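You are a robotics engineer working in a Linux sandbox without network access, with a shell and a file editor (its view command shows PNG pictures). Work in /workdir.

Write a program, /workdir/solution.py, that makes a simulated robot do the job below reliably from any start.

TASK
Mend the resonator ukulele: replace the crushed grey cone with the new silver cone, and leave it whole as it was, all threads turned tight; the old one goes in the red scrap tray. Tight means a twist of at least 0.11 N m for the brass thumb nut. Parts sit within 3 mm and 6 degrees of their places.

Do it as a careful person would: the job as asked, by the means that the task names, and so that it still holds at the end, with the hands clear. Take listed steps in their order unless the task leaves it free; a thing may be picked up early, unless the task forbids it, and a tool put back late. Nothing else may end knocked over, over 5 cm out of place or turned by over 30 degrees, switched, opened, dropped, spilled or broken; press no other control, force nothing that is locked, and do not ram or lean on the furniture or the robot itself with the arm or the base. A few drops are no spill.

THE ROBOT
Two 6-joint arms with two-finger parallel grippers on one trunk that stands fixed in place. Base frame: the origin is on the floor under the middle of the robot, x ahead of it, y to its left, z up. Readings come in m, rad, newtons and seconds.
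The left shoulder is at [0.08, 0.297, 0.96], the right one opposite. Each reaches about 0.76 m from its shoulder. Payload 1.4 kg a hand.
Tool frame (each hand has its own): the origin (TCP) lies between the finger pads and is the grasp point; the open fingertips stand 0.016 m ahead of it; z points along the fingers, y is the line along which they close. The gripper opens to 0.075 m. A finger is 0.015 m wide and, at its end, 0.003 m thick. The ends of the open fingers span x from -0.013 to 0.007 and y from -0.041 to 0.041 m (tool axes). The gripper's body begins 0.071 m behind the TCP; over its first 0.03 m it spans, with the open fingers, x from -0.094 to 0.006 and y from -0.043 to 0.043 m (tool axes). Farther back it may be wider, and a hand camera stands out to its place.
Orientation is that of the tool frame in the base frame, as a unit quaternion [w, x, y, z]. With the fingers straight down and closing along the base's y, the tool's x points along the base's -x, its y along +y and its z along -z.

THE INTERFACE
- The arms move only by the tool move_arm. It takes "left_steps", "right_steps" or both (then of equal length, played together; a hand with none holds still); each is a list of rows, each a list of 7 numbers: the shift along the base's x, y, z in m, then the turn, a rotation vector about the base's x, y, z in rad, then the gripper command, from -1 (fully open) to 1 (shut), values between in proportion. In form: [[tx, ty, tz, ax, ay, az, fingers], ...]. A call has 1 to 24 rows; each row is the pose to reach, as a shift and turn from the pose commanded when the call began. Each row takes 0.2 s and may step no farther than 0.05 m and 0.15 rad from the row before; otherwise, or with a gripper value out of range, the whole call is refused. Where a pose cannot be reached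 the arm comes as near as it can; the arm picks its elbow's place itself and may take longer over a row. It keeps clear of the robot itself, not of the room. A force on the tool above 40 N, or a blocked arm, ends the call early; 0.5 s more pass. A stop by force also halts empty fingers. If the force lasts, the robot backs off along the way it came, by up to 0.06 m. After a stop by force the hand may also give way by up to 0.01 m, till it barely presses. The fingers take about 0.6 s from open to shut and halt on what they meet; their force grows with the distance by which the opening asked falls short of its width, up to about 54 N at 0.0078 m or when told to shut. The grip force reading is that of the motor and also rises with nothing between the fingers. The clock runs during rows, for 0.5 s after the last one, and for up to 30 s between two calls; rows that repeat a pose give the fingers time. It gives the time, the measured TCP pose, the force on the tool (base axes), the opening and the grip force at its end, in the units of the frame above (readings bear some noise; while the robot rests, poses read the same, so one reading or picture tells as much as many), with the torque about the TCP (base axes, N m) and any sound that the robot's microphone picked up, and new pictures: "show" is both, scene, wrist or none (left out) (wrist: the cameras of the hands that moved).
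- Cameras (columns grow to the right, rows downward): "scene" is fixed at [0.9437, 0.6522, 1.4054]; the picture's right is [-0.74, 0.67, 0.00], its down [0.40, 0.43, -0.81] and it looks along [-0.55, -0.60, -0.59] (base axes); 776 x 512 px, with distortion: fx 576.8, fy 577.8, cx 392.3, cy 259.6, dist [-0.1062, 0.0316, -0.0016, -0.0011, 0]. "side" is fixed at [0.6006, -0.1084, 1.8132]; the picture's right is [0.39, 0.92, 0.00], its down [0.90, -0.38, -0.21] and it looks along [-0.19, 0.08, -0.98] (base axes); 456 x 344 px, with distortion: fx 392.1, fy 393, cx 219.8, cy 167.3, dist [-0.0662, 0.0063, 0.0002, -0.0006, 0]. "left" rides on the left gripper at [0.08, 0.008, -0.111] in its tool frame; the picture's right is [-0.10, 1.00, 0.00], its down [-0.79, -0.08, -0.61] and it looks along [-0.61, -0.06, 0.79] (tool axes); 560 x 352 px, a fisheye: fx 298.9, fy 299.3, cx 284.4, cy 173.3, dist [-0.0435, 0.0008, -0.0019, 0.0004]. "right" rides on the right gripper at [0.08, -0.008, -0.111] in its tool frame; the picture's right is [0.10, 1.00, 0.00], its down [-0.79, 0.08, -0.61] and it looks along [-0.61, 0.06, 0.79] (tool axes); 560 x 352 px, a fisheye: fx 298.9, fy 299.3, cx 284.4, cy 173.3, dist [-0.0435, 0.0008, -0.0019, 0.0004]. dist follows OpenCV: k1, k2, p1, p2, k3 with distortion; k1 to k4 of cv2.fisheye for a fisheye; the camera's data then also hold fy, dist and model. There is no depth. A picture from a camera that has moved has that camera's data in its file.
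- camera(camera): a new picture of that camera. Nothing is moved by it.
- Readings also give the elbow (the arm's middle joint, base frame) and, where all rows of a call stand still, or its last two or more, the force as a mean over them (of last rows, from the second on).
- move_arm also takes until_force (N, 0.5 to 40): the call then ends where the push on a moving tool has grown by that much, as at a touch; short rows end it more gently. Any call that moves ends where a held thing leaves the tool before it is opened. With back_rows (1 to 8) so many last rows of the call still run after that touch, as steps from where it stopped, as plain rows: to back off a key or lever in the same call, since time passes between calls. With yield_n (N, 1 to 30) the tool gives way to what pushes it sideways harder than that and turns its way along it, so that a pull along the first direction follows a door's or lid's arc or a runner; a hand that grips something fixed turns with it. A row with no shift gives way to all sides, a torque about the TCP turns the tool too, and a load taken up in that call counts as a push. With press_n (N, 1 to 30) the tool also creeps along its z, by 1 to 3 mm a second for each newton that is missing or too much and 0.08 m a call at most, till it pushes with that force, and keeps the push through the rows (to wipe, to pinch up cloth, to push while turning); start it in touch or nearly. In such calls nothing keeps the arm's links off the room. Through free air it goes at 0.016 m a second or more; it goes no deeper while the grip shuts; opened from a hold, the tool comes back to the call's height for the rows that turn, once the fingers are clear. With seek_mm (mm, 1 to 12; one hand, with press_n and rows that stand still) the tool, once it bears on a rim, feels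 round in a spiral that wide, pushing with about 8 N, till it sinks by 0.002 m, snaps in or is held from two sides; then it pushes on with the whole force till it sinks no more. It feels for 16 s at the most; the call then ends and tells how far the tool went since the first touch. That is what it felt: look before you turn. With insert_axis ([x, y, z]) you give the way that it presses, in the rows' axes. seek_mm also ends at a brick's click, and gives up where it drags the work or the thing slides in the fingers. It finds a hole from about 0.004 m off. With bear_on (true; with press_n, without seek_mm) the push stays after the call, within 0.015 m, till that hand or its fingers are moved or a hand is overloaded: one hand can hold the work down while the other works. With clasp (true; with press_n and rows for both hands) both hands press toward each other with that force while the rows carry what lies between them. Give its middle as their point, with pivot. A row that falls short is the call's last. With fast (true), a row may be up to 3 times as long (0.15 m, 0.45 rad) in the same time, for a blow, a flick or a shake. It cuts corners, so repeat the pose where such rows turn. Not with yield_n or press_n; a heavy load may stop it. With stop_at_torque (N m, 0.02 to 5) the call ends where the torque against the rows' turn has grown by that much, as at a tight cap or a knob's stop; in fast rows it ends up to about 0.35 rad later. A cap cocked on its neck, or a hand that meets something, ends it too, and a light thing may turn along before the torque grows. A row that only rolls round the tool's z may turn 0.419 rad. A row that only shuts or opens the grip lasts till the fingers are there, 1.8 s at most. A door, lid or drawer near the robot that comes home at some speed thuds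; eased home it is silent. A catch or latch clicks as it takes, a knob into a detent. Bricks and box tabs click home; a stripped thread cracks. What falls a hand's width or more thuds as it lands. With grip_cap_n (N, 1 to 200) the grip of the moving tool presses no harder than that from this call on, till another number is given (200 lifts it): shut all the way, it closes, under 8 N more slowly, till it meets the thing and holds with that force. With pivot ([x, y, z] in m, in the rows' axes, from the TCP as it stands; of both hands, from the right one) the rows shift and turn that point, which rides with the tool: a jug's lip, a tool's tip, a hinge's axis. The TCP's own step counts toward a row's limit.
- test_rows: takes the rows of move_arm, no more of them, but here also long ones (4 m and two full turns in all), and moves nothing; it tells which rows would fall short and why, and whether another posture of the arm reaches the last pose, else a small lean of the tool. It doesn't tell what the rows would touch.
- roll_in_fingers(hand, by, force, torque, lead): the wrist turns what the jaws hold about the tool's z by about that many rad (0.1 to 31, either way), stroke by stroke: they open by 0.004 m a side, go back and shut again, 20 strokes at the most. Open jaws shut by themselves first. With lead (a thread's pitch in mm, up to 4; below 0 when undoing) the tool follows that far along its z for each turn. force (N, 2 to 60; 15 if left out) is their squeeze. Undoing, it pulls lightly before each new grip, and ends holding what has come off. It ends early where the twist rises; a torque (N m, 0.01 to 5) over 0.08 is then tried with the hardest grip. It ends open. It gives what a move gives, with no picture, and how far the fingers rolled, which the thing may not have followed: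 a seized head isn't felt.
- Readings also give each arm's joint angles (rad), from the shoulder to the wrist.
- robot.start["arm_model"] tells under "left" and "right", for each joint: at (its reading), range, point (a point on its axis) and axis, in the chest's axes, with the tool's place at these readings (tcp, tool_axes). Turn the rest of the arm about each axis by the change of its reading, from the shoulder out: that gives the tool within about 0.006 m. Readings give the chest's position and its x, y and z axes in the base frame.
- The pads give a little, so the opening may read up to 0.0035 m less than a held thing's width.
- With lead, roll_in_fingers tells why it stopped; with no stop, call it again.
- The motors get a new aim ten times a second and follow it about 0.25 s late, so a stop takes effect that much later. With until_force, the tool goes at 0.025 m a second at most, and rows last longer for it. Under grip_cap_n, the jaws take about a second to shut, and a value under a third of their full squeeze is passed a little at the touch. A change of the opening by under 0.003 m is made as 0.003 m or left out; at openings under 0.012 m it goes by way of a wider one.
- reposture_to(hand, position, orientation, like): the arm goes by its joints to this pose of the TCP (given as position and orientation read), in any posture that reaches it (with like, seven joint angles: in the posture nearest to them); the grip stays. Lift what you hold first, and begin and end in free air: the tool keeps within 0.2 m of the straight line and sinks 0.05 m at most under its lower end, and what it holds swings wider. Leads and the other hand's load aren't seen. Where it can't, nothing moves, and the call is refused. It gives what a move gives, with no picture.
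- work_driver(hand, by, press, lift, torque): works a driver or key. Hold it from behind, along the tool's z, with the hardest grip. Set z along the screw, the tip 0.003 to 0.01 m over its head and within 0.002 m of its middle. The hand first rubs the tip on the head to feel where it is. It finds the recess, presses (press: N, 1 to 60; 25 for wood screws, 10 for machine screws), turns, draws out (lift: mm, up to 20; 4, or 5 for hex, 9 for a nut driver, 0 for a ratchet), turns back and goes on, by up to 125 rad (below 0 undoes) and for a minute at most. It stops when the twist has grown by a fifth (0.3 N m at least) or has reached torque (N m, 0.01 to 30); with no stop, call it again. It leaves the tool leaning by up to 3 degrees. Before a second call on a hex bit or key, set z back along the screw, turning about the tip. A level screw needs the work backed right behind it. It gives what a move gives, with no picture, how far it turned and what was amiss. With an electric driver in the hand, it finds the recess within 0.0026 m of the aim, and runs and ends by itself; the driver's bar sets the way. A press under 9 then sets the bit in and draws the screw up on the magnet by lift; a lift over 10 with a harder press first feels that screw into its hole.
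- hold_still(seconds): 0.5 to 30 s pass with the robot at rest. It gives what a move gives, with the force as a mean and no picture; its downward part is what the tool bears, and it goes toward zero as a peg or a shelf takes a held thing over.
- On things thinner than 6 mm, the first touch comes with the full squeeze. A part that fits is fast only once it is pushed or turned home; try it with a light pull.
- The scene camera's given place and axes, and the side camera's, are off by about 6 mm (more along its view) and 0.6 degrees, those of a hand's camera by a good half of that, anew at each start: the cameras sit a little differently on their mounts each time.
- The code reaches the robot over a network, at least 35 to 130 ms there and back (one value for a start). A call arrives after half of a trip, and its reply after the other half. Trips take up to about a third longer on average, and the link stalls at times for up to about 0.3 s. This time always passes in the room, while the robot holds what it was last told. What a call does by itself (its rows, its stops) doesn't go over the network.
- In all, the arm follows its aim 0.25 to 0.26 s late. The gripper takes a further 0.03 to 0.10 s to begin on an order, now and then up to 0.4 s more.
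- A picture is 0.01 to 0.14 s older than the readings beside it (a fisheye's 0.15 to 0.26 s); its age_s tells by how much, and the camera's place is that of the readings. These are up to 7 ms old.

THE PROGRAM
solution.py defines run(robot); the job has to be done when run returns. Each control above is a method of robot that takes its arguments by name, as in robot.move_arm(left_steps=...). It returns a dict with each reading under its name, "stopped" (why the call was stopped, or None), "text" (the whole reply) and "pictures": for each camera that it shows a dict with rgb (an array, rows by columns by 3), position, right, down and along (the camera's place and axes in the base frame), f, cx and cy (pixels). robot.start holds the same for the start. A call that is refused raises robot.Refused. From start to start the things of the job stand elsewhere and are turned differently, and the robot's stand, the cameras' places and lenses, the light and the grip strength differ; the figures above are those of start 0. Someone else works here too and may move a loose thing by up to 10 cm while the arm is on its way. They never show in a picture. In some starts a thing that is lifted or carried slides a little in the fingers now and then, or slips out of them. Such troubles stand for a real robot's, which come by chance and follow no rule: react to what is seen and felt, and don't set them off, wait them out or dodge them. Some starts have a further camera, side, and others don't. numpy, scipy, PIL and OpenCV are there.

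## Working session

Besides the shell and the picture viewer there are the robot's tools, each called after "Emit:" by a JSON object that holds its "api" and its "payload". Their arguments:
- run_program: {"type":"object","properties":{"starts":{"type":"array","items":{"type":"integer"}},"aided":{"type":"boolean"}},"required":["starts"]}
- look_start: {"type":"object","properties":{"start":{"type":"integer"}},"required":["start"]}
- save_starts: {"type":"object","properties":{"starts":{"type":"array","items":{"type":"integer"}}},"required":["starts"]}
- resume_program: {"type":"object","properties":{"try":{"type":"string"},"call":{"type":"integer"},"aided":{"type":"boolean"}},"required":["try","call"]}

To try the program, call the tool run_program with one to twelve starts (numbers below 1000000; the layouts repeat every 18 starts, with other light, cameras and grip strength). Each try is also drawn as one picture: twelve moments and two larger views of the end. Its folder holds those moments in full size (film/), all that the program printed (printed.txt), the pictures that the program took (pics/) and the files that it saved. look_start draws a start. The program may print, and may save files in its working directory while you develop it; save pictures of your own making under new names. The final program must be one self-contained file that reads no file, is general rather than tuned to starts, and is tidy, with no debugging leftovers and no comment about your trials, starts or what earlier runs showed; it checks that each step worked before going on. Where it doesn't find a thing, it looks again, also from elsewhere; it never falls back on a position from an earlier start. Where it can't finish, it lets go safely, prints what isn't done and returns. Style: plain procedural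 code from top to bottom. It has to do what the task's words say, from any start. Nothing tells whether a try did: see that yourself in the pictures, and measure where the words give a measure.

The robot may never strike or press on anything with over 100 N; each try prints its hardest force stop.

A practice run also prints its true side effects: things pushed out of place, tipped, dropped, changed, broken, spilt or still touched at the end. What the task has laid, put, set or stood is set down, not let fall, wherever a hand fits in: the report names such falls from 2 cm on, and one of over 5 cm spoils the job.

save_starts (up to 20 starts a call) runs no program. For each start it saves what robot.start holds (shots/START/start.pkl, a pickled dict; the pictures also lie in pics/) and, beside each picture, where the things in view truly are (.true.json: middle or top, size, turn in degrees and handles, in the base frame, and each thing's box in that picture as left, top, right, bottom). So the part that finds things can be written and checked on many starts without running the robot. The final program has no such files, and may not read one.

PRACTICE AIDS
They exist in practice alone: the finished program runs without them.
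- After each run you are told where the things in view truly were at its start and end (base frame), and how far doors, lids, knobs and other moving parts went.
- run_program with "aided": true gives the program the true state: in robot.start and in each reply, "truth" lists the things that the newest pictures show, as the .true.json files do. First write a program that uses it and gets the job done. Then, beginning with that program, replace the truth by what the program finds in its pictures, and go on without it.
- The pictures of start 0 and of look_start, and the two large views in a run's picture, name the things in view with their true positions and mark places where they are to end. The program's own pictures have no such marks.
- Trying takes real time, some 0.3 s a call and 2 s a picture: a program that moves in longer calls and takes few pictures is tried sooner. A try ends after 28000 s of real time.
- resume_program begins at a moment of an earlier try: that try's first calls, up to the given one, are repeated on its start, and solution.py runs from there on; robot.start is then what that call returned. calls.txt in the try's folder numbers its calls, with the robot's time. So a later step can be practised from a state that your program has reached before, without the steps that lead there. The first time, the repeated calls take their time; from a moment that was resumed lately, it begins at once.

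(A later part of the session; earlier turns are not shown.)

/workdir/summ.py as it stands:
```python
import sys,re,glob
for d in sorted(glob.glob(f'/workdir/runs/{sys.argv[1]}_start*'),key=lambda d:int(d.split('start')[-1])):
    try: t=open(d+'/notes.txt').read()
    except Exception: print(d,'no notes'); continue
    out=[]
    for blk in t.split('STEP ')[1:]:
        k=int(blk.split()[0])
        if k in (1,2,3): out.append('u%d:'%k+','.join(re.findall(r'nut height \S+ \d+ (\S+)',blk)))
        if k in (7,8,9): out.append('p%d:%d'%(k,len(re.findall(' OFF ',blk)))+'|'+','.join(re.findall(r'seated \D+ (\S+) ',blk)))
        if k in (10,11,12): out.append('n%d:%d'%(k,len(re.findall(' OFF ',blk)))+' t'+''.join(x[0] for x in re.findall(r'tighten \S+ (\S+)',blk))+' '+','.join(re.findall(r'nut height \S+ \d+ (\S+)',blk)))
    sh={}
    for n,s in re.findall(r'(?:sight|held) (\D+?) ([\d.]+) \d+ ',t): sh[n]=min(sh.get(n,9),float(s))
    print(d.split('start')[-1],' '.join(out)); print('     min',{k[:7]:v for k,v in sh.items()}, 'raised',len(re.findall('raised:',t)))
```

Emit:
{"api": "run_program", "payload": {"starts": [61,70,67,55,66,71,58,63,64,69,54,57], "aided": true}}

```text
start 61: the program ran to its end; ended at 1306 s after 535 calls; force stops 0; side effects: none; picture: runs/043_start61/film.png
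truly, at the start (base frame, m): teal resonator ukulele body middle [0.556, 0.111, 0.774], turned -89.0 degrees; new silver cone middle [0.463, 0.346, 0.758], turned -93.0 degrees; round wooden bridge middle [0.556, 0.149, 0.813], turned -89.0 degrees; silver cover plate middle [0.556, 0.149, 0.813], turned -89.0 degrees; brass thumb nut middle [0.555, 0.234, 0.805], turned -89.0 degrees; brass thumb nut middle [0.621, 0.095, 0.805], turned -89.0 degrees; brass thumb nut middle [0.491, 0.094, 0.805], turned -89.0 degrees; crushed grey cone middle [0.556, 0.149, 0.792], turned -89.0 degrees; scrap top [0.416, -0.256, 0.744], turned -97.0 degrees; red scrap tray middle [0.416, -0.256, 0.754], turned -97.0 degrees; brass baseplate middle [0.6, -0.202, 0.747], turned -90.0 degrees; polishing cloth middle [0.644, 0.43, 0.76], its own corners [[0.653, 0.39, 0.741], [0.718, 0.45, 0.741], [0.665, 0.371, 0.765], [0.522, 0.464, 0.741]], 22% lying open
truly, at the end (base frame, m): teal resonator ukulele body middle [0.559, 0.112, 0.774], turned -90.0 degrees; new silver cone middle [0.558, 0.147, 0.792], turned -119.0 degrees; round wooden bridge middle [0.558, 0.147, 0.813], turned -89.0 degrees; silver cover plate middle [0.558, 0.15, 0.813], turned -90.0 degrees; brass thumb nut middle [0.558, 0.234, 0.805], turned -150.0 degrees; brass thumb nut middle [0.624, 0.095, 0.805], turned -101.0 degrees; brass thumb nut middle [0.493, 0.094, 0.805], turned -15.0 degrees; crushed grey cone middle [0.409, -0.253, 0.762], turned -130.0 degrees; scrap top [0.416, -0.256, 0.744], turned -97.0 degrees; red scrap tray middle [0.416, -0.256, 0.754], turned -97.0 degrees; steel pole piece middle [0.584, -0.491, 0.759], turned -90.0 degrees; steel pole piece middle [0.584, -0.525, 0.759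], turned -90.0 degrees; steel pole piece middle [0.584, -0.559, 0.759], turned -90.0 degrees; steel pole piece middle [0.584, -0.593, 0.759], turned -90.0 degrees; pole block middle [0.602, -0.542, 0.747], turned -90.0 degrees; steel pole piece middle [0.62, -0.491, 0.759], turned -90.0 degrees
  #389 t948 TROUBLE the thumb nut does not go into its seat
END call 535 t 1305.6 real 2904

start 70: the program ran to its end; ended at 1329 s after 543 calls; force stops 0; side effects: none; picture: runs/043_start70/film.png
truly, at the start (base frame, m): teal resonator ukulele body middle [0.527, 0.084, 0.774], turned -99.0 degrees; new silver cone middle [0.256, 0.408, 0.758], turned -109.0 degrees; round wooden bridge middle [0.533, 0.121, 0.813], turned -99.0 degrees; silver cover plate middle [0.533, 0.121, 0.813], turned -99.0 degrees; brass thumb nut middle [0.546, 0.205, 0.805], turned -99.0 degrees; brass thumb nut middle [0.589, 0.057, 0.805], turned -99.0 degrees; brass thumb nut middle [0.46, 0.077, 0.805], turned -99.0 degrees; crushed grey cone middle [0.533, 0.121, 0.792], turned -99.0 degrees; scrap top [0.301, -0.193, 0.744], turned -88.0 degrees; red scrap tray middle [0.301, -0.193, 0.754], turned -88.0 degrees; brass baseplate middle [0.45, -0.152, 0.747], turned -90.0 degrees; polishing cloth middle [0.494, 0.48, 0.76], its own corners [[0.503, 0.44, 0.741], [0.568, 0.5, 0.741], [0.516, 0.421, 0.765], [0.372, 0.514, 0.741]], 22% lying open; wound coil middle [0.535, -0.143, 0.746], turned -90.0 degrees; wound coil middle [0.593, -0.143, 0.746], turned -90.0 degrees; black tone knob middle [0.488, 0.722, 0.756], turned -90.0 degrees; gold volume knob middle [0.488, 0.78, 0.756], turned -90.0 degrees
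truly, at the end (base frame, m): teal resonator ukulele body middle [0.533, 0.084, 0.774], turned -98.0 degrees; new silver cone middle [0.538, 0.121, 0.792], turned 162.0 degrees; round wooden bridge middle [0.538, 0.121, 0.813], turned -97.0 degrees; silver cover plate middle [0.538, 0.12, 0.813], turned -98.0 degrees; brass thumb nut middle [0.549, 0.205, 0.805], turned -66.0 degrees; brass thumb nut middle [0.595, 0.058, 0.805], turned -19.0 degrees; brass thumb nut middle [0.466, 0.076, 0.805], turned -14.0 degrees; crushed grey cone middle [0.295, -0.189, 0.762], turned -141.0 degrees; scrap top [0.301, -0.193, 0.744], turned -88.0 degrees; steel pole piece middle [0.434, -0.441, 0.759], turned -90.0 degrees; steel pole piece middle [0.434, -0.475, 0.759], turned -90.0 degrees; steel pole piece middle [0.434, -0.509, 0.759], turned -90.0 degrees; steel pole piece middle [0.434, -0.543, 0.759], turned -90.0 degrees; pole block middle [0.452, -0.493, 0.747], turned -90.0 degrees; steel pole piece middle [0.47, -0.441, 0.759], turned -90.0 degrees; steel pole piece middle [0.47, -0.475, 0.759], turned -90.0 degrees
  #445 t1108 TROUBLE a thumb nut does not turn tight
  #455 t1118 TROUBLE the arm did not get where it was sent
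END call 543 t 1329.0 real 3030

start 67: the program ran to its end; ended at 1257 s after 491 calls; force stops 0; side effects: none; picture: runs/043_start67/film.png
truly, at the start (base frame, m): teal resonator ukulele body middle [0.484, 0.053, 0.774], turned -54.0 degrees; new silver cone middle [0.324, 0.266, 0.758], turned -46.0 degrees; round wooden bridge middle [0.462, 0.083, 0.813], turned -54.0 degrees; silver cover plate middle [0.462, 0.083, 0.813], turned -54.0 degrees; brass thumb nut middle [0.413, 0.152, 0.805], turned -54.0 degrees; brass thumb nut middle [0.547, 0.077, 0.805], turned -54.0 degrees; brass thumb nut middle [0.441, 0.001, 0.805], turned -54.0 degrees; crushed grey cone middle [0.462, 0.083, 0.792], turned -54.0 degrees; scrap top [0.757, -0.21, 0.744], turned -35.0 degrees; polishing cloth middle [0.399, 0.441, 0.76], its own corners [[0.434, 0.419, 0.741], [0.437, 0.508, 0.741], [0.456, 0.414, 0.765], [0.289, 0.379, 0.741]], 22% lying open
truly, at the end (base frame, m): teal resonator ukulele body middle [0.485, 0.052, 0.774], turned -54.0 degrees; new silver cone middle [0.464, 0.081, 0.792], turned -68.0 degrees; round wooden bridge middle [0.463, 0.081, 0.813], turned -54.0 degrees; silver cover plate middle [0.464, 0.082, 0.813], turned -54.0 degrees; brass thumb nut middle [0.413, 0.151, 0.805], turned 102.0 degrees; brass thumb nut middle [0.548, 0.076, 0.805], turned 68.0 degrees; brass thumb nut middle [0.442, 0.0, 0.805], turned 125.0 degrees; crushed grey cone middle [0.751, -0.212, 0.762], turned -91.0 degrees; scrap top [0.757, -0.21, 0.744], turned -35.0 degrees; polishing cloth middle [0.399, 0.441, 0.76], its own corners [[0.434, 0.419, 0.741], [0.437, 0.508, 0.741], [0.456, 0.415, 0.766], [0.289, 0.379, 0.741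]], 22% lying open; gold volume knob middle [0.182, 0.649, 0.756], turned -45.0 degrees; brass thumbwheel middle [0.226, 0.693, 0.757], turned -45.0 degrees; gold volume knob middle [0.141, 0.69, 0.756], turned -45.0 degrees; knurled switch nut middle [0.276, 0.728, 0.758], turned -45.0 degrees; white spray cap middle [0.504, 0.613, 0.759], turned -45.0 degrees; small parts board middle [0.269, 0.735, 0.75], turned -45.0 degrees
END call 491 t 1256.8 real 2815

start 55: the program ran to its end; ended at 1212 s after 472 calls; force stops 0; side effects: none; picture: runs/043_start55/film.png
truly, at the start (base frame, m): teal resonator ukulele body middle [0.485, 0.203, 0.774], turned -64.0 degrees; new silver cone middle [0.229, 0.313, 0.759], turned -42.0 degrees; round wooden bridge middle [0.468, 0.237, 0.813], turned -64.0 degrees; silver cover plate middle [0.468, 0.236, 0.813], turned -64.0 degrees; brass thumb nut middle [0.431, 0.313, 0.805], turned -64.0 degrees; brass thumb nut middle [0.55, 0.216, 0.805], turned -64.0 degrees; brass thumb nut middle [0.433, 0.159, 0.805], turned -64.0 degrees; crushed grey cone middle [0.468, 0.236, 0.792], turned -64.0 degrees; scrap top [0.603, -0.118, 0.744], turned -41.0 degrees; polishing cloth middle [0.293, 0.477, 0.76], its own corners [[0.328, 0.454, 0.741], [0.331, 0.543, 0.741], [0.35, 0.45, 0.765], [0.182, 0.414, 0.741]], 22% lying open; wax tin middle [0.458, 0.589, 0.76], turned -45.0 degrees; red scrap tray middle [0.603, -0.118, 0.754], turned -41.0 degrees; white spray cap middle [0.398, 0.649, 0.759], turned -45.0 degrees
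truly, at the end (base frame, m): teal resonator ukulele body middle [0.485, 0.203, 0.774], turned -64.0 degrees; new silver cone middle [0.47, 0.236, 0.792], turned 18.0 degrees; round wooden bridge middle [0.469, 0.236, 0.813], turned -64.0 degrees; silver cover plate middle [0.468, 0.237, 0.813], turned -65.0 degrees; brass thumb nut middle [0.432, 0.314, 0.805], turned -61.0 degrees; brass thumb nut middle [0.551, 0.216, 0.805], turned -99.0 degrees; brass thumb nut middle [0.434, 0.159, 0.805], turned 90.0 degrees; crushed grey cone middle [0.6, -0.116, 0.762], turned -93.0 degrees; scrap top [0.603, -0.118, 0.744], turned -41.0 degrees; polishing cloth middle [0.293, 0.476, 0.76], its own corners [[0.328, 0.454, 0.741], [0.331, 0.543, 0.741], [0.35, 0.45, 0.765], [0.183, 0.412, 0.741]], 22% lying open; black tone knob middle [0.117, 0.643, 0.756], turned -45.0 degrees; white spray cap middle [0.398, 0.649, 0.759], turned -45.0 degrees; wax tin middle [0.458, 0.589, 0.76], turned -45.0 degrees; knurled cap nut middle [0.163, 0.686, 0.754], turned -45.0 degrees; knurled cap nut middle [0.205, 0.728, 0.754], turned -45.0 degrees; gold volume knob middle [0.076, 0.684, 0.756], turned -45.0 degrees
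  #235 t628 TROUBLE the bridge is no longer where it was
  #251 t657 TROUBLE the bridge cannot be taken where it is to go
END call 472 t 1212.2 real 2569

start 66: the program ran to its end; ended at 1157 s after 452 calls; force stops 0; side effects: none; picture: runs/043_start66/film.png
truly, at the start (base frame, m): teal resonator ukulele body middle [0.451, 0.112, 0.774], turned -55.0 degrees; new silver cone middle [0.238, 0.243, 0.759], turned -45.0 degrees; round wooden bridge middle [0.429, 0.143, 0.813], turned -55.0 degrees; silver cover plate middle [0.429, 0.143, 0.813], turned -55.0 degrees; brass thumb nut middle [0.38, 0.212, 0.805], turned -55.0 degrees; brass thumb nut middle [0.514, 0.135, 0.805], turned -55.0 degrees; brass thumb nut middle [0.408, 0.06, 0.805], turned -55.0 degrees; crushed grey cone middle [0.429, 0.143, 0.792], turned -55.0 degrees; scrap top [0.593, -0.19, 0.744], turned -60.0 degrees; polishing cloth middle [0.293, 0.406, 0.76], its own corners [[0.328, 0.383, 0.741], [0.331, 0.473, 0.741], [0.35, 0.379, 0.765], [0.182, 0.344, 0.741]], 22% lying open; wax tin middle [0.458, 0.518, 0.76], turned -45.0 degrees; red scrap tray middle [0.593, -0.19, 0.754], turned -60.0 degrees; white spray cap middle [0.398, 0.578, 0.759], turned -45.0 degrees
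truly, at the end (base frame, m): teal resonator ukulele body middle [0.453, 0.111, 0.774], turned -55.0 degrees; new silver cone middle [0.433, 0.142, 0.792], turned -9.0 degrees; round wooden bridge middle [0.432, 0.142, 0.813], turned -55.0 degrees; silver cover plate middle [0.432, 0.142, 0.813], turned -55.0 degrees; brass thumb nut middle [0.382, 0.211, 0.805], turned 135.0 degrees; brass thumb nut middle [0.516, 0.135, 0.805], turned 52.0 degrees; brass thumb nut middle [0.409, 0.06, 0.805], turned 2.0 degrees; crushed grey cone middle [0.585, -0.195, 0.762], turned -93.0 degrees; scrap top [0.593, -0.19, 0.744], turned -60.0 degrees; polishing cloth middle [0.293, 0.406, 0.76], its own corners [[0.328, 0.383, 0.741], [0.331, 0.473, 0.741], [0.35, 0.379, 0.765], [0.182, 0.344, 0.741]], 22% lying open; white spray cap middle [0.398, 0.578, 0.759], turned -45.0 degrees; wax tin middle [0.458, 0.518, 0.76], turned -45.0 degrees; knurled cap nut middle [0.163, 0.615, 0.754], turned -45.0 degrees; knurled cap nut middle [0.205, 0.658, 0.754], turned -45.0 degrees; polish spray middle [0.458, 0.638, 0.791], turned -45.0 degrees; switch tip middle [0.251, 0.704, 0.757], turned -45.0 degrees
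END call 452 t 1156.6 real 2597

start 71: the program ran to its end; ended at 1091 s after 416 calls; force stops 0; side effects: none; picture: runs/043_start71/film.png
truly, at the start (base frame, m): teal resonator ukulele body middle [0.406, 0.127, 0.774], turned -19.0 degrees; new silver cone middle [0.231, 0.32, 0.759], turned -45.0 degrees; round wooden bridge middle [0.371, 0.139, 0.813], turned -19.0 degrees; silver cover plate middle [0.371, 0.139, 0.813], turned -19.0 degrees; brass thumb nut middle [0.291, 0.168, 0.805], turned -19.0 degrees; brass thumb nut middle [0.444, 0.182, 0.805], turned -19.0 degrees; brass thumb nut middle [0.401, 0.06, 0.805], turned -19.0 degrees; crushed grey cone middle [0.371, 0.139, 0.792], turned -19.0 degrees; scrap top [0.578, -0.113, 0.744], turned -41.0 degrees; polishing cloth middle [0.293, 0.476, 0.76], its own corners [[0.328, 0.454, 0.741], [0.331, 0.543, 0.741], [0.35, 0.45, 0.765], [0.182, 0.414, 0.741]], 22% lying open; red scrap tray middle [0.578, -0.113, 0.754], turned -41.0 degrees; wax tin middle [0.458, 0.589, 0.76], turned -45.0 degrees
truly, at the end (base frame, m): teal resonator ukulele body middle [0.406, 0.126, 0.774], turned -19.0 degrees; new silver cone middle [0.37, 0.138, 0.792], turned -159.0 degrees; round wooden bridge middle [0.37, 0.138, 0.813], turned -19.0 degrees; silver cover plate middle [0.371, 0.137, 0.813], turned -19.0 degrees; brass thumb nut middle [0.291, 0.166, 0.805], turned 42.0 degrees; brass thumb nut middle [0.444, 0.182, 0.805], turned 36.0 degrees; brass thumb nut middle [0.401, 0.059, 0.805], turned 24.0 degrees; crushed grey cone middle [0.568, -0.118, 0.762], turned -55.0 degrees; scrap top [0.578, -0.113, 0.744], turned -41.0 degrees; polishing cloth middle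 [0.294, 0.474, 0.759], its own corners [[0.328, 0.454, 0.741], [0.331, 0.543, 0.741], [0.352, 0.45, 0.759], [0.186, 0.407, 0.742]], 22% lying open; wax tin middle [0.458, 0.589, 0.76], turned -45.0 degrees; white spray cap middle [0.398, 0.649, 0.759], turned -45.0 degrees; black tone knob middle [0.117, 0.643, 0.756], turned -45.0 degrees; knurled cap nut middle [0.163, 0.686, 0.754], turned -45.0 degrees; knurled cap nut middle [0.205, 0.728, 0.754], turned -45.0 degrees; gold volume knob middle [0.076, 0.684, 0.756], turned -45.0 degrees
END call 416 t 1090.7 real 2304

start 58: the program ran to its end; ended at 1128 s after 430 calls; force stops 0; side effects: none; picture: runs/043_start58/film.png
truly, at the start (base frame, m): teal resonator ukulele body middle [0.451, 0.112, 0.774], turned -98.0 degrees; new silver cone middle [0.49, 0.363, 0.759], turned -90.0 degrees; round wooden bridge middle [0.456, 0.149, 0.813], turned -98.0 degrees; silver cover plate middle [0.456, 0.149, 0.813], turned -98.0 degrees; brass thumb nut middle [0.468, 0.234, 0.805], turned -98.0 degrees; brass thumb nut middle [0.513, 0.086, 0.805], turned -98.0 degrees; brass thumb nut middle [0.384, 0.104, 0.805], turned -98.0 degrees; crushed grey cone middle [0.456, 0.149, 0.792], turned -98.0 degrees; scrap top [0.424, -0.226, 0.744], turned -80.0 degrees; red scrap tray middle [0.424, -0.226, 0.754], turned -80.0 degrees; brass baseplate middle [0.6, -0.202, 0.747], turned -90.0 degrees; polishing cloth middle [0.644, 0.43, 0.76], its own corners [[0.653, 0.39, 0.741], [0.718, 0.45, 0.741], [0.665, 0.371, 0.765], [0.522, 0.464, 0.741]], 22% lying open
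truly, at the end (base frame, m): teal resonator ukulele body middle [0.453, 0.111, 0.774], turned -98.0 degrees; new silver cone middle [0.458, 0.148, 0.792], turned -112.0 degrees; round wooden bridge middle [0.458, 0.148, 0.813], turned -99.0 degrees; silver cover plate middle [0.458, 0.148, 0.813], turned -98.0 degrees; brass thumb nut middle [0.47, 0.232, 0.805], turned -8.0 degrees; brass thumb nut middle [0.515, 0.085, 0.805], turned 123.0 degrees; brass thumb nut middle [0.386, 0.103, 0.805], turned -68.0 degrees; crushed grey cone middle [0.421, -0.229, 0.762], turned -137.0 degrees; scrap top [0.424, -0.226, 0.744], turned -80.0 degrees; red scrap tray middle [0.424, -0.226, 0.754], turned -80.0 degrees; steel pole piece middle [0.584, -0.491, 0.759], turned -90.0 degrees; steel pole piece middle [0.584, -0.525, 0.759], turned -90.0 degrees; steel pole piece middle [0.584, -0.559, 0.759], turned -90.0 degrees; steel pole piece middle [0.584, -0.593, 0.759], turned -90.0 degrees; pole block middle [0.602, -0.542, 0.747], turned -90.0 degrees; steel pole piece middle [0.62, -0.491, 0.759], turned -90.0 degrees
END call 430 t 1127.8 real 2473

start 63: the program ran to its end; ended at 1218 s after 481 calls; force stops 0; side effects: none; picture: runs/043_start63/film.png
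truly, at the start (base frame, m): teal resonator ukulele body middle [0.482, 0.104, 0.774], turned -54.0 degrees; new silver cone middle [0.423, 0.374, 0.758], turned -82.0 degrees; round wooden bridge middle [0.46, 0.134, 0.813], turned -54.0 degrees; silver cover plate middle [0.46, 0.134, 0.813], turned -54.0 degrees; brass thumb nut middle [0.41, 0.203, 0.805], turned -54.0 degrees; brass thumb nut middle [0.545, 0.129, 0.805], turned -54.0 degrees; brass thumb nut middle [0.44, 0.052, 0.805], turned -54.0 degrees; crushed grey cone middle [0.46, 0.134, 0.792], turned -54.0 degrees; scrap top [0.423, -0.211, 0.744], turned -90.0 degrees; red scrap tray middle [0.423, -0.211, 0.754], turned -90.0 degrees; polishing cloth middle [0.644, 0.43, 0.76], its own corners [[0.653, 0.39, 0.741], [0.718, 0.45, 0.741], [0.665, 0.371, 0.765], [0.522, 0.464, 0.741]], 22% lying open; brass baseplate middle [0.6, -0.202, 0.747], turned -90.0 degrees
truly, at the end (base frame, m): teal resonator ukulele body middle [0.482, 0.105, 0.774], turned -54.0 degrees; new silver cone middle [0.459, 0.136, 0.792], turned -118.0 degrees; round wooden bridge middle [0.459, 0.136, 0.813], turned -53.0 degrees; silver cover plate middle [0.46, 0.135, 0.813], turned -54.0 degrees; brass thumb nut middle [0.41, 0.204, 0.805], turned -15.0 degrees; brass thumb nut middle [0.544, 0.129, 0.805], turned -21.0 degrees; brass thumb nut middle [0.439, 0.052, 0.805], turned -107.0 degrees; crushed grey cone middle [0.42, -0.216, 0.762], turned -89.0 degrees; scrap top [0.423, -0.211, 0.744], turned -90.0 degrees; red scrap tray middle [0.423, -0.211, 0.754], turned -90.0 degrees; steel pole piece middle [0.584, -0.491, 0.759], turned -90.0 degrees; steel pole piece middle [0.584, -0.525, 0.759], turned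 -90.0 degrees; steel pole piece middle [0.584, -0.559, 0.759], turned -90.0 degrees; steel pole piece middle [0.584, -0.593, 0.759], turned -90.0 degrees; pole block middle [0.602, -0.542, 0.747], turned -90.0 degrees; steel pole piece middle [0.62, -0.491, 0.759], turned -90.0 degrees
  #389 t989 TROUBLE stopped in row 3 (left hand): the held thing left the tool; the commanded pose is now the measured one
END call 481 t 1218.1 real 2612

start 64: the program ran to its end; ended at 1076 s after 413 calls; force stops 0; side effects: none; picture: runs/043_start64/film.png
truly, at the start (base frame, m): teal resonator ukulele body middle [0.366, 0.102, 0.774], turned -74.0 degrees; new silver cone middle [0.325, 0.389, 0.758], turned -99.0 degrees; round wooden bridge middle [0.356, 0.138, 0.813], turned -74.0 degrees; silver cover plate middle [0.356, 0.138, 0.813], turned -74.0 degrees; brass thumb nut middle [0.332, 0.22, 0.805], turned -74.0 degrees; brass thumb nut middle [0.434, 0.104, 0.805], turned -74.0 degrees; brass thumb nut middle [0.309, 0.067, 0.805], turned -74.0 degrees; crushed grey cone middle [0.356, 0.138, 0.792], turned -74.0 degrees; scrap top [0.344, -0.203, 0.744], turned -89.0 degrees; red scrap tray middle [0.344, -0.203, 0.754], turned -89.0 degrees; brass baseplate middle [0.5, -0.202, 0.747], turned -90.0 degrees; polishing cloth middle [0.544, 0.43, 0.76], its own corners [[0.553, 0.39, 0.741], [0.618, 0.45, 0.741], [0.566, 0.371, 0.765], [0.422, 0.464, 0.741]], 22% lying open; wound coil middle [0.585, -0.193, 0.746], turned -90.0 degrees
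truly, at the end (base frame, m): teal resonator ukulele body middle [0.366, 0.102, 0.774], turned -74.0 degrees; new silver cone middle [0.355, 0.137, 0.792], turned -148.0 degrees; round wooden bridge middle [0.354, 0.137, 0.813], turned -73.0 degrees; silver cover plate middle [0.356, 0.137, 0.813], turned -74.0 degrees; brass thumb nut middle [0.331, 0.219, 0.805], turned -20.0 degrees; brass thumb nut middle [0.433, 0.104, 0.805], turned 1.0 degrees; brass thumb nut middle [0.308, 0.067, 0.805], turned -1.0 degrees; crushed grey cone middle [0.34, -0.201, 0.762], turned -107.0 degrees; scrap top [0.344, -0.203, 0.744], turned -89.0 degrees; steel pole piece middle [0.484, -0.491, 0.759], turned -90.0 degrees; steel pole piece middle [0.484, -0.525, 0.759], turned -90.0 degrees; steel pole piece middle [0.484, -0.559, 0.759], turned -90.0 degrees; steel pole piece middle [0.52, -0.491, 0.759], turned -90.0 degrees; steel pole piece middle [0.484, -0.593, 0.759], turned -90.0 degrees; pole block middle [0.502, -0.543, 0.747], turned -90.0 degrees; steel pole piece middle [0.52, -0.525, 0.759], turned -90.0 degrees
END call 413 t 1076.4 real 2180

start 69: the program ran to its end; ended at 1172 s after 458 calls; force stops 0; side effects: none; picture: runs/043_start69/film.png
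truly, at the start (base frame, m): teal resonator ukulele body middle [0.445, 0.1, 0.774], turned -63.0 degrees; new silver cone middle [0.49, 0.363, 0.759], turned -90.0 degrees; round wooden bridge middle [0.428, 0.134, 0.813], turned -63.0 degrees; silver cover plate middle [0.428, 0.134, 0.813], turned -63.0 degrees; brass thumb nut middle [0.39, 0.21, 0.805], turned -63.0 degrees; brass thumb nut middle [0.511, 0.114, 0.805], turned -63.0 degrees; brass thumb nut middle [0.394, 0.056, 0.805], turned -63.0 degrees; crushed grey cone middle [0.428, 0.134, 0.792], turned -63.0 degrees; scrap top [0.452, -0.234, 0.744], turned -92.0 degrees; red scrap tray middle [0.452, -0.234, 0.754], turned -92.0 degrees
truly, at the end (base frame, m): teal resonator ukulele body middle [0.445, 0.1, 0.774], turned -63.0 degrees; new silver cone middle [0.428, 0.133, 0.792], turned -125.0 degrees; round wooden bridge middle [0.428, 0.133, 0.813], turned -63.0 degrees; silver cover plate middle [0.429, 0.134, 0.813], turned -63.0 degrees; brass thumb nut middle [0.39, 0.21, 0.805], turned -104.0 degrees; brass thumb nut middle [0.511, 0.114, 0.805], turned 146.0 degrees; brass thumb nut middle [0.395, 0.056, 0.805], turned 132.0 degrees; crushed grey cone middle [0.448, -0.239, 0.762], turned -103.0 degrees; scrap top [0.453, -0.234, 0.744], turned -92.0 degrees; red scrap tray middle [0.453, -0.234, 0.754], turned -92.0 degrees; steel pole piece middle [0.584, -0.491, 0.759], turned -90.0 degrees; steel pole piece middle [0.584, -0.525, 0.759], turned -90.0 degrees; steel pole piece middle [0.584, -0.559, 0.759], turned -90.0 degrees; steel pole piece middle [0.584, -0.593, 0.759], turned -90.0 degrees; pole block middle [0.602, -0.542, 0.747], turned -90.0 degrees; steel pole piece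 middle [0.62, -0.491, 0.759], turned -90.0 degrees
END call 458 t 1172.2 real 2597

start 54: the program ran to its end; ended at 1121 s after 441 calls; force stops 0; side effects: none; picture: runs/043_start54/film.png
truly, at the start (base frame, m): teal resonator ukulele body middle [0.509, 0.166, 0.774], turned -92.0 degrees; new silver cone middle [0.528, 0.403, 0.758], turned -91.0 degrees; round wooden bridge middle [0.51, 0.203, 0.813], turned -92.0 degrees; silver cover plate middle [0.51, 0.203, 0.813], turned -92.0 degrees; brass thumb nut middle [0.513, 0.288, 0.805], turned -92.0 degrees; brass thumb nut middle [0.573, 0.146, 0.805], turned -92.0 degrees; brass thumb nut middle [0.443, 0.151, 0.805], turned -92.0 degrees; crushed grey cone middle [0.51, 0.203, 0.792], turned -92.0 degrees; scrap top [0.479, -0.241, 0.744], turned -90.0 degrees; red scrap tray middle [0.479, -0.241, 0.754], turned -90.0 degrees
truly, at the end (base frame, m): teal resonator ukulele body middle [0.51, 0.165, 0.774], turned -92.0 degrees; new silver cone middle [0.512, 0.202, 0.792], turned -112.0 degrees; round wooden bridge middle [0.512, 0.202, 0.813], turned -92.0 degrees; silver cover plate middle [0.511, 0.202, 0.813], turned -92.0 degrees; brass thumb nut middle [0.514, 0.288, 0.805], turned -75.0 degrees; brass thumb nut middle [0.574, 0.146, 0.805], turned -115.0 degrees; brass thumb nut middle [0.444, 0.15, 0.805], turned -37.0 degrees; crushed grey cone middle [0.474, -0.243, 0.762], turned -113.0 degrees; scrap top [0.479, -0.241, 0.744], turned -90.0 degrees; red scrap tray middle [0.479, -0.241, 0.754], turned -90.0 degrees; steel pole piece middle [0.634, -0.441, 0.759], turned -90.0 degrees; steel pole piece middle [0.634, -0.475, 0.759], turned -90.0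 degrees; steel pole piece middle [0.634, -0.509, 0.759], turned -90.0 degrees; steel pole piece middle [0.634, -0.543, 0.759], turned -90.0 degrees; pole block middle [0.652, -0.492, 0.747], turned -90.0 degrees; steel pole piece middle [0.67, -0.441, 0.759], turned -90.0 degrees
END call 441 t 1120.5 real 2369

start 57: the program ran to its end; ended at 1114 s after 420 calls; force stops 0; side effects: none; picture: runs/043_start57/film.png
truly, at the start (base frame, m): teal resonator ukulele body middle [0.456, 0.108, 0.774], turned -81.0 degrees; new silver cone middle [0.311, 0.375, 0.758], turned -96.0 degrees; round wooden bridge middle [0.45, 0.145, 0.813], turned -81.0 degrees; silver cover plate middle [0.45, 0.145, 0.813], turned -81.0 degrees; brass thumb nut middle [0.437, 0.229, 0.805], turned -81.0 degrees; brass thumb nut middle [0.523, 0.101, 0.805], turned -81.0 degrees; brass thumb nut middle [0.394, 0.081, 0.805], turned -81.0 degrees; crushed grey cone middle [0.45, 0.145, 0.792], turned -81.0 degrees; scrap top [0.32, -0.267, 0.744], turned -82.0 degrees; red scrap tray middle [0.32, -0.267, 0.754], turned -82.0 degrees; polishing cloth middle [0.544, 0.43, 0.76], its own corners [[0.553, 0.39, 0.741], [0.618, 0.45, 0.741], [0.566, 0.371, 0.765], [0.422, 0.464, 0.741]], 22% lying open; brass baseplate middle [0.5, -0.202, 0.747], turned -90.0 degrees; wound coil middle [0.585, -0.193, 0.746], turned -90.0 degrees
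truly, at the end (base frame, m): teal resonator ukulele body middle [0.457, 0.108, 0.774], turned -82.0 degrees; new silver cone middle [0.451, 0.145, 0.792], turned -135.0 degrees; round wooden bridge middle [0.45, 0.145, 0.813], turned -81.0 degrees; silver cover plate middle [0.45, 0.145, 0.813], turned -82.0 degrees; brass thumb nut middle [0.439, 0.23, 0.805], turned -50.0 degrees; brass thumb nut middle [0.523, 0.101, 0.805], turned 94.0 degrees; brass thumb nut middle [0.394, 0.082, 0.805], turned 72.0 degrees; crushed grey cone middle [0.325, -0.268, 0.762], turned -105.0 degrees; scrap top [0.328, -0.268, 0.744], turned -82.0 degrees; red scrap tray middle [0.328, -0.268, 0.754], turned -82.0 degrees; steel pole piece middle [0.484, -0.491, 0.759], turned -90.0 degrees; steel pole piece middle [0.484, -0.525, 0.759], turned -90.0 degrees; steel pole piece middle [0.484, -0.559, 0.759], turned -90.0 degrees; steel pole piece middle [0.52, -0.491, 0.759], turned -90.0 degrees; steel pole piece middle [0.484, -0.593, 0.759], turned -90.0 degrees; polishing cloth middle [0.544, 0.43, 0.76], its own corners [[0.553, 0.39, 0.741], [0.618, 0.45, 0.741], [0.566, 0.371, 0.765], [0.422, 0.464, 0.741]], 22% lying open
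END call 420 t 1114.3 real 2296
```

```bash
cd /workdir; python3 summ.py 043 | grep -v '  min' | cut -c1-220; W=150 ./nt 043_start61 11 11 | grep -v 'sight body\|held' | head -75
```

```text
54 u1:1.3,5.5,6.5 u2:1.7,5.6,6.7 u3:1.9,6.2,6.7 p7:7|0.69 p8:7|0.98 p9:7|0.97 n10:9 tTT 6.3,0.8 n11:10 tTT 6.5,1.9 n12:9 tTT 7.1,1.9
55 u1:1.3,5.6,6.5 u2:2.0,5.6,6.8 u3:1.5,5.7,6.3 p7:11|0.66 p8:6|0.92 p9:9|0.94 n10:10 tTT 5.9,1.4 n11:11 tTT 6.6,2.4 n12:10 tTT 7.0,2.1
57 u1:1.2,5.4,6.4 u2:1.9,5.7,6.7 u3:1.5,5.9,6.5 p7:7|0.66 p8:6|0.94 p9:6|0.92 n10:8 tTT 6.5,1.7 n11:10 tTT 6.8,2.3 n12:9 tTT 6.8,2.2
58 u1:1.0,5.3,6.1 u2:1.8,5.8,6.7 u3:1.4,5.1,5.8 p7:7|0.78 p8:7|0.93 p9:7|0.95 n10:10 tFFTT 4.7,0.7 n11:10 tTT 6.1,1.8 n12:8 tTT 5.9,1.2
61 u1:1.3,5.5,6.0 u2:1.9,5.4,6.8 u3:1.3,5.8,6.2 p7:7|0.75 p8:6|0.9 p9:7|0.94 n10:12 tTT 5.6,2.0 n11:44 tFTT 6.7,2.1 n12:9 tTT 6.3,1.8
63 u1:1.6,5.8,6.7 u2:2.0,6.0,6.9 u3:1.7,5.9,6.5 p7:8|0.81 p8:6|0.98 p9:6|0.94 n10:9 tTT 6.7,1.3 n11:11 tTT 6.3,1.8 n12:10 tTT 6.4,1.9
64 u1:1.4,5.7,6.4 u2:2.0,6.3,7.2 u3:1.7,6.1,6.2 p7:7|0.62 p8:6|0.98 p9:7|0.96 n10:8 tFFFTT 4.9,0.6 n11:12 tTT 6.6,1.6 n12:11 tTT 6.9,1.8
66 u1:1.7,5.6,6.6 u2:2.1,6.2,7.2 u3:1.8,6.1,6.4 p7:10|0.75 p8:6|0.91 p9:6|0.95 n10:12 tTT 5.7,0.2 n11:9 tFFFFTTT 5.2,0.9,1.1 n12:13 tFFFFTTT 5.2,0.8,0.4
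67 u1:1.9,5.8,6.4 u2:1.8,5.5,6.6 u3:1.8,5.9,6.0,5.8,6.1 p7:7|0.56 p8:6|0.94 p9:9|0.94 n10:10 tTT 6.0,0.8 n11:11 tFFFTT 5.7,1.1 n12:11 tFFTT 5.5,0.9
69 u1:1.4,5.6,5.9 u2:1.8,5.9,6.8 u3:1.5,5.8,5.5,6.0 p7:7|0.84 p8:6|1.0 p9:6|0.97 n10:11 tTT 6.9,1.0 n11:9 tTT 6.1,1.7 n12:8 tTT 6.1,1.8
70 u1:1.4,5.4,6.1 u2:2.0,5.3,6.4 u3:1.7,5.2,6.0 p7:7|0.88 p8:6|0.93 p9:7|0.94 n10:12 tFTT 5.3,0.4 n11:11 tFFFTTT 6.0,1.7,1.6,1.7,1.8,1.7 n12:12 tTT 5.6,0.8
71 u1:2.4,6.6,7.0 u2:1.8,6.0,6.8 u3:1.9,6.4,7.0 p7:7|0.66 p8:6|0.95 p9:6|0.96 n10:10 tTT 6.3,1.3 n11:12 tFFTT 5.5,0.8 n12:12 tFFFTT 5.7,0.9
STEP 11 screw on thumb nut 2 call 341 t 866.5 real 1902
  #341 t866 swing 40 -48 48
  #341 t866 grip left thumb nut swing 0 tilt 40 spare 1 [624.4 105.5 806.6   0.1  -0.2 -88.6]
  #342 t870 sight thumb nut 0.89 39 [ 0.9  2.3 -0.3 -0.   0.   0. ]
  #342 t870 grip left thumb nut swing 0 tilt 40 spare 1 [624.4 105.5 806.6   0.1  -0.2 -88.6]
  #343 t872 sight thumb nut 0.95 42 [ 0.6 -2.2 -0.1 -0.  -0.1  0. ]
  #346 t875 eased [-7.6, 2.8, 10.7] [-0.5 -0.5 -1.  -0.1  0.  -0.3]
  #347 t876 eased [-2.0, 0.7, 2.4] [-0.8 -0.3 -1.5 -0.1 -0.1 -0.3]
  #348 t878 shut thumb nut 0.0141 30.6 [-1.9  0.2 -1.  -0.1 -0.1 -0.3]
        TRUE nut [0.557, 0.235, 0.805] -150.0  0.8 | nut [0.422, 0.145, 0.757] -88.0  0.753 | nut [0.422, 0.188, 0.744] 31.0  0.74
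  #352 t884 OFF [1.0, 0.7, 0.3] [-1.5 -1.4 15.3  0.8  0.4  0.4]
  #353 t886 OFF [0.1, 0.4, -0.1] [ 4.2 -0.1 10.5  0.9  0.5  0.9]
  #354 t887 OFF [0.3, -0.5, 0.7] [4.1 0.7 6.9 0.9 0.5 1. ]
  #355 t888 OFF [-1.7, 0.9, -0.5] [4.1 0.4 5.1 0.7 0.5 1. ]
  #357 t891 OFF [-0.3, 0.9, 2.9] [ 4.  -3.   1.8 -0.1  0.5  1. ]
  #357 t891 OFF [-0.3, 0.9, 2.9] [4.4 1.1 3.  0.1 0.5 1. ]
  #358 t897 OFF [0.1, -0.9, 3.9] [  1.6 -12.1   0.   -0.5   0.1   1. ]
  #358 t897 OFF [0.1, -0.9, 3.9] [  1.5 -12.3   0.   -0.6   0.2   1. ]
  #359 t900 OFF [-0.7, 0.2, -1.0] [  1.  -12.3  12.5  -0.4   0.8   1.5]
  #360 t902 OFF [2.7, -0.6, 0.0] [0.9 1.1 9.7 0.  0.9 1.5]
  #361 t903 OFF [-2.0, 1.0, 0.6] [ 3.2 -0.9 11.2 -0.4  1.   1.7]
  #362 t904 OFF [0.4, 0.0, 0.1] [ 3.2 -0.4  5.5 -0.4  1.   1.7]
  #364 t907 OFF [0.3, -0.4, 2.3] [ 3.3 -2.2  0.  -1.   1.   1.7]
  #364 t907 OFF [0.3, -0.4, 2.3] [ 3.3 -1.7  0.1 -1.   1.   1.7]
  #364 t907 OFF [0.3, -0.4, 2.3] [ 3.3 -1.9  0.1 -1.1  1.   1.7]
  #365 t910 OFF [0.7, 0.2, -1.3] [ 4.1 -2.8 11.4 -0.9  1.3  2.1]
  #366 t912 OFF [2.0, -0.8, -0.8] [ 4.   2.1  9.9 -0.4  1.4  2.1]
  #367 t913 OFF [-2.5, -0.1, 0.0] [ 3.9 -1.7 11.9 -0.9  1.5  2.2]
  #368 t914 OFF [0.0, 0.1, 1.3] [ 3.6 -0.2  5.5 -0.7  1.5  2.4]
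  #371 t918 OFF [0.5, 0.8, 2.8] [ 2.4 -2.4  0.2 -1.4  1.6  2.3]
  #371 t918 OFF [0.5, 0.8, 2.8] [ 2.4 -2.2  0.2 -1.4  1.5  2.3]
  #371 t918 OFF [0.5, 0.8, 2.8] [ 2.4 -2.4  0.2 -1.4  1.6  2.3]
  #372 t921 OFF [1.3, -0.9, 0.1] [ 2.4 -2.6 11.6 -1.3  1.8  2.8]
  #373 t922 OFF [1.5, -0.6, -1.5] [ 2.4  1.6  8.8 -0.8  1.8  2.8]
  #374 t924 OFF [-1.4, 0.1, 0.0] [ 2.4 -0.  10.5 -1.   1.8  2.8]
  #375 t925 OFF [-0.1, 0.4, 1.7] [ 2.4 -1.6  8.  -1.3  1.9  2.7]
  #378 t929 OFF [-0.6, 0.3, 4.0] [ 2.6 -2.5  0.2 -1.9  1.8  2.8]
  #378 t929 OFF [-0.6, 0.3, 4.0] [ 2.7 -2.   0.3 -1.9  1.8  2.8]
  #378 t929 OFF [-0.6, 0.3, 4.0] [ 2.6 -2.2  0.3 -1.9  1.7  2.8]
  #379 t932 OFF [0.5, 0.6, -1.8] [ 3.  -2.  10.9 -1.6  2.   3.2]
  #380 t934 OFF [3.0, -1.7, -0.5] [ 3.1 -0.9 11.2 -1.5  2.   3.2]
  #381 t935 OFF [1.8, -0.4, -1.1] [ 3.2  2.8  6.  -1.1  2.   3.3]
  #382 t936 OFF [-2.3, 0.9, -1.0] [ 3.2 -2.9 10.8 -2.   2.   3.2]
  #388 t944 OFF [-1.8, 0.8, 6.2] [ 3.2  0.8 -6.2 -1.9  1.9  3.3]
  #388 t944 OFF [-1.8, 0.8, 6.2] [ 3.2  0.8 -6.2 -2.1  1.9  3.3]
  #389 t948 raised: the thumb nut does not go into its seat
  #389 t948 TROUBLE the thumb nut does not go into its seat
  #390 t951 spot thumb nut 57 of 57 green 57
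        TRUE nut [0.557, 0.235, 0.805] -150.0  0.8 | nut [0.418, 0.152, 0.744] -87.0  0.74 | nut [0.422, 0.188, 0.744] 31.0  0.74
  #393 t956 sight thumb nut 1.0 44 [ 0.6  3.2 -1.2  0.1 -0.  -0. ]
  #408 t985 grip left cover plate swing 17 tilt 20 spare 1 [414. 328. 740.   0.   0.   0.]
        TRUE cone [0.558, 0.148, 0.792] -119.0  0.774 | plate [0.558, 0.15, 0.813] -89.0  0.798 | cone [0.409, -0.253, 0.762] -130.0  0.744 | tray [0.
  #408 t985 swing 40 -48 48
  #408 t985 grip left thumb nut swing 0 tilt 40 spare 1 [624.9 105.7 804.8   0.1   0.1 -88.4]
  #409 t988 sight thumb nut 0.98 43 [-0.4  2.3 -0.3 -0.   0.  -0. ]
  #409 t988 grip left thumb nut swing 0 tilt 40 spare 1 [624.9 105.7 804.8   0.1   0.1 -88.4]
  #410 t990 sight thumb nut 0.98 43 [ 0.3 -2.8 -0.4  0.1 -0.   0. ]
  #413 t993 eased [-7.7, 2.9, 12.9] [-0.4 -0.5 -1.5 -0.4  0.3 -0.6]
  #414 t995 eased [-3.5, 0.8, 6.7] [-0.6 -0.4 -1.9 -0.4  0.3 -0.6]
  #415 t996 eased [-3.3, 0.8, 3.6] [-0.9 -0.2 -1.8 -0.4  0.2 -0.6]
  #416 t997 shut thumb nut 0.0138 49.8 [-1.6  0.6 -1.7 -0.   0.1 -0.1]
        TRUE nut [0.557, 0.235, 0.805] -150.0  0.8 | nut [0.419, 0.151, 0.756] -88.0  0.752 | nut [0.422, 0.188, 0.744] 31.0  0.74
  #420 t1004 OFF [0.4, 0.0, 0.2] [ 1.8 -0.2 17.1  0.7  0.7  0.8]
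  #421 t1005 OFF [0.7, 0.2, 0.0] [ 2.3 -0.5  9.   0.9  0.8  0.8]
  #422 t1007 OFF [0.7, -0.1, 0.5] [3.  0.4 6.  0.8 0.8 0.9]
  #423 t1008 OFF [-1.5, 0.6, 0.0] [ 3.5 -0.3  5.9  0.7  0.8  1. ]
  #425 t1010 OFF [-2.1, 1.1, 2.5] [ 3.6 -1.8  2.1  0.   0.8  1. ]
  #425 t1010 OFF [-2.1, 1.1, 2.5] [4.  1.2 3.  0.2 0.7 1. ]
  #426 t1016 OFF [-1.5, 0.2, 2.0] [ 3.2 -2.9  3.  -0.5  0.6  0.9]
  #427 t1022 OFF [1.2, -0.9, 0.6] [-0.4  0.1 -0.2 -0.   0.5  0.9]
  #428 t1024 OFF [-1.9, -0.3, 3.6] [-0.3  0.3 -0.2 -0.1  0.5  1.1]
        TRUE nut [0.557, 0.235, 0.805] -150.0  0.8 | nut [0.623, 0.096, 0.81] -86.0  0.805 | nut [0.422, 0.188, 0.744] 31.0  0.74
        TRUE nut [0.557, 0.235, 0.805] -150.0  0.8 | nut [0.623, 0.096, 0.81] -86.0  0.805 | nut [0.422, 0.188, 0.744] 31.0  0.74
  #431 t1028 nut height 0.89 39 6.7
        TRUE body [0.558, 0.112, 0.774] -89.0  0.74 | nut [0.557, 0.235, 0.805] -150.0  0.8 | nut [0.623, 0.096, 0.81] -86.0  0.805 | nut [0.422, 0.18
```

```bash
cd /workdir; W=200 ./nt 043_start70 11 11 | grep -v 'sight body\|held\|OFF' | sed -E 's/TRUE.*(nut \[0\.(58|59|6)[^|]*).*/   T \1/' | awk '/   T /{printf " %s", $0; next}{printf "\n%s",$0}' | cut -c1-150 | head -60
```

```text
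STEP 11 screw on thumb nut 2 call 349 t 890.0 real 2016
  #349 t890 swing 40 -48 48
  #349 t890 grip left thumb nut swing 0 tilt 40 spare 1 [605.9  57.2 805.6   0.3   0.1 -98.4]
  #350 t893 sight thumb nut 1.0 44 [ 2.4  2.1 -0.4 -0.   0.   0. ]
  #350 t893 grip left thumb nut swing 0 tilt 40 spare 1 [605.9  57.2 805.6   0.3   0.1 -98.4]
  #351 t895 sight thumb nut 0.95 42 [ 0.6 -2.2 -0.7  0.1  0.   0. ]
  #354 t898 eased [-3.3, 1.5, 5.1] [ 0.2 -0.1 -0.6 -0.1  0.3 -0.5]
  #355 t900 eased [0.7, -0.5, -0.7] [-0.4  0.2 -1.   0.1  0.1 -0.5]
  #356 t901 shut thumb nut 0.0138 51.5 [-2.2  0.3 -0.8 -0.1 -0.1 -0. ]
        TRUE nut [0.548, 0.205, 0.805] -67.0  0.8 | nut [0.413, 0.055, 0.757] -10.0  0.753 | nut [0.396, 0.092, 0.744] 9.0  0.74            T nut [0.5
  #373 t945 nut height 0.95 42 6.0            T nut [0.592, 0.058, 0.81] -1.0  0.805 
  #376 t951 ease 0.0143 [-1.5, 1.3, -0.6] [-1.9  0.1 -1.1  0.1 -0.2 -0.7]
  #377 t954 eased 0.0143 [-0.4, -0.2, 1.3] [ 3.1 -2.6  1.8  0.1  1.  -1.4]            T nut [0.592, 0.058, 0.81] -94.0  0.805 
  #379 t960 ease 0.0144 [1.3, 1.0, 1.4] [-1.7 -0.1 -1.2  0.2  0.1 -0.9]
  #380 t963 eased 0.0143 [3.3, 0.2, 5.8] [-0.4 -0.1 -0.3 -0.4  0.1 -1.1]            T nut [0.592, 0.058, 0.809] 175.0  0.805 
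  #382 t970 ease 0.0144 [-2.3, 2.1, 1.3] [-1.7 -0.3 -2.6 -0.1  0.2 -0.5]
  #383 t973 eased 0.0143 [-0.9, 0.2, 2.0] [ 2.5 -1.9  0.3  0.1  0.8 -1.5]            T nut [0.592, 0.058, 0.809] 86.0  0.805 
  #385 t979 ease 0.0144 [1.5, -0.5, 1.0] [-1.3  0.1 -0.8 -0.1  0.1 -0.7]
  #386 t982 eased 0.0143 [2.2, 0.1, 5.2] [-1.1  0.9 -0.2 -0.  -0.3 -1. ]            T nut [0.592, 0.058, 0.809] -5.0  0.804 
  #388 t988 ease 0.0144 [1.4, 0.7, 1.1] [-1.9  0.3 -1.4  0.  -0.3 -0.7]
  #389 t992 eased 0.0141 [-1.3, 0.2, 2.3] [ 2.6 -2.   1.3  0.2  0.7 -1.4]            T nut [0.592, 0.058, 0.809] -96.0  0.804 
  #406 t1042 spun 16 0.0141 18.9 [-0.9, -1.4, -6.3]
  #409 t1049 tighten 1.67 False 0.0139 29.2
  #412 t1056 tighten 1.67 False 0.0139 27.6
  #415 t1063 tighten 1.67 False 0.0139 27.9
  #421 t1073 nut height 0.93 41 1.7            T nut [0.594, 0.058, 0.805] 13.0  0.8 
  #426 t1080 REPLY stopped in row 5 (left hand): the torque grew by the amount asked; the commanded pose is now the measured one ['stopped in row 5 (l
  #426 t1080 tighten 0.5 True 0.0145 27.0
  #432 t1089 nut height 0.91 40 1.6            T nut [0.594, 0.058, 0.805] -18.0  0.8 
  #440 t1100 nut height 0.95 42 1.7            T nut [0.594, 0.058, 0.805] -18.0  0.8 
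  #445 t1108 raised: a thumb nut does not turn tight
  #445 t1108 TROUBLE a thumb nut does not turn tight
  #447 t1110 REPLY None ["left hand out of reach, approached as far as the arm can: row 2 (row 2: the arm can't take that pose from this posture; shor
  #447 t1110 raised: the arm did not get where it was sent
  #449 t1112 REPLY None ["left hand out of reach, approached as far as the arm can: row 1 (row 1: the arm can't take that pose from this posture; shor
  #449 t1112 raised: the arm did not get where it was sent
  #451 t1114 REPLY None ["left hand out of reach, approached as far as the arm can: row 1 (row 1: the arm can't take that pose from this posture; shor
  #451 t1114 raised: the arm did not get where it was sent
  #455 t1118 REPLY None ["left hand out of reach, approached as far as the arm can: row 1 (row 1: the arm can't take that pose from this posture; shor
  #455 t1118 raised: the arm did not get where it was sent
  #455 t1118 TROUBLE the arm did not get where it was sent
  #470 t1149 grip left cover plate swing 12 tilt 20 spare 1 [450. 316. 740.   0.   0.   0.]
        TRUE cone [0.538, 0.121, 0.792] 162.0  0.774 | plate [0.538, 0.121, 0.813] -98.0  0.798 | cone [0.295, -0.189, 0.762] -141.0  0.744
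  #471 t1151 swing 40 -44 44
  #472 t1153 nut height 0.95 42 1.8            T nut [0.594, 0.058, 0.805] -18.0  0.8 
  #477 t1160 REPLY stopped in row 3 (left hand): the torque grew by the amount asked; the commanded pose is now the measured one ['stopped in row 3 (l
  #477 t1160 tighten 0.29 True 0.0141 26.6
  #480 t1164 REPLY stopped in row 4 (left hand): the torque grew by the amount asked; the commanded pose is now the measured one ['stopped in row 4 (l
  #480 t1164 tighten 0.32 True 0.0139 30.2
  #484 t1170 nut height 0.91 40 1.7            T nut [0.594, 0.058, 0.805] -19.0  0.8 
```

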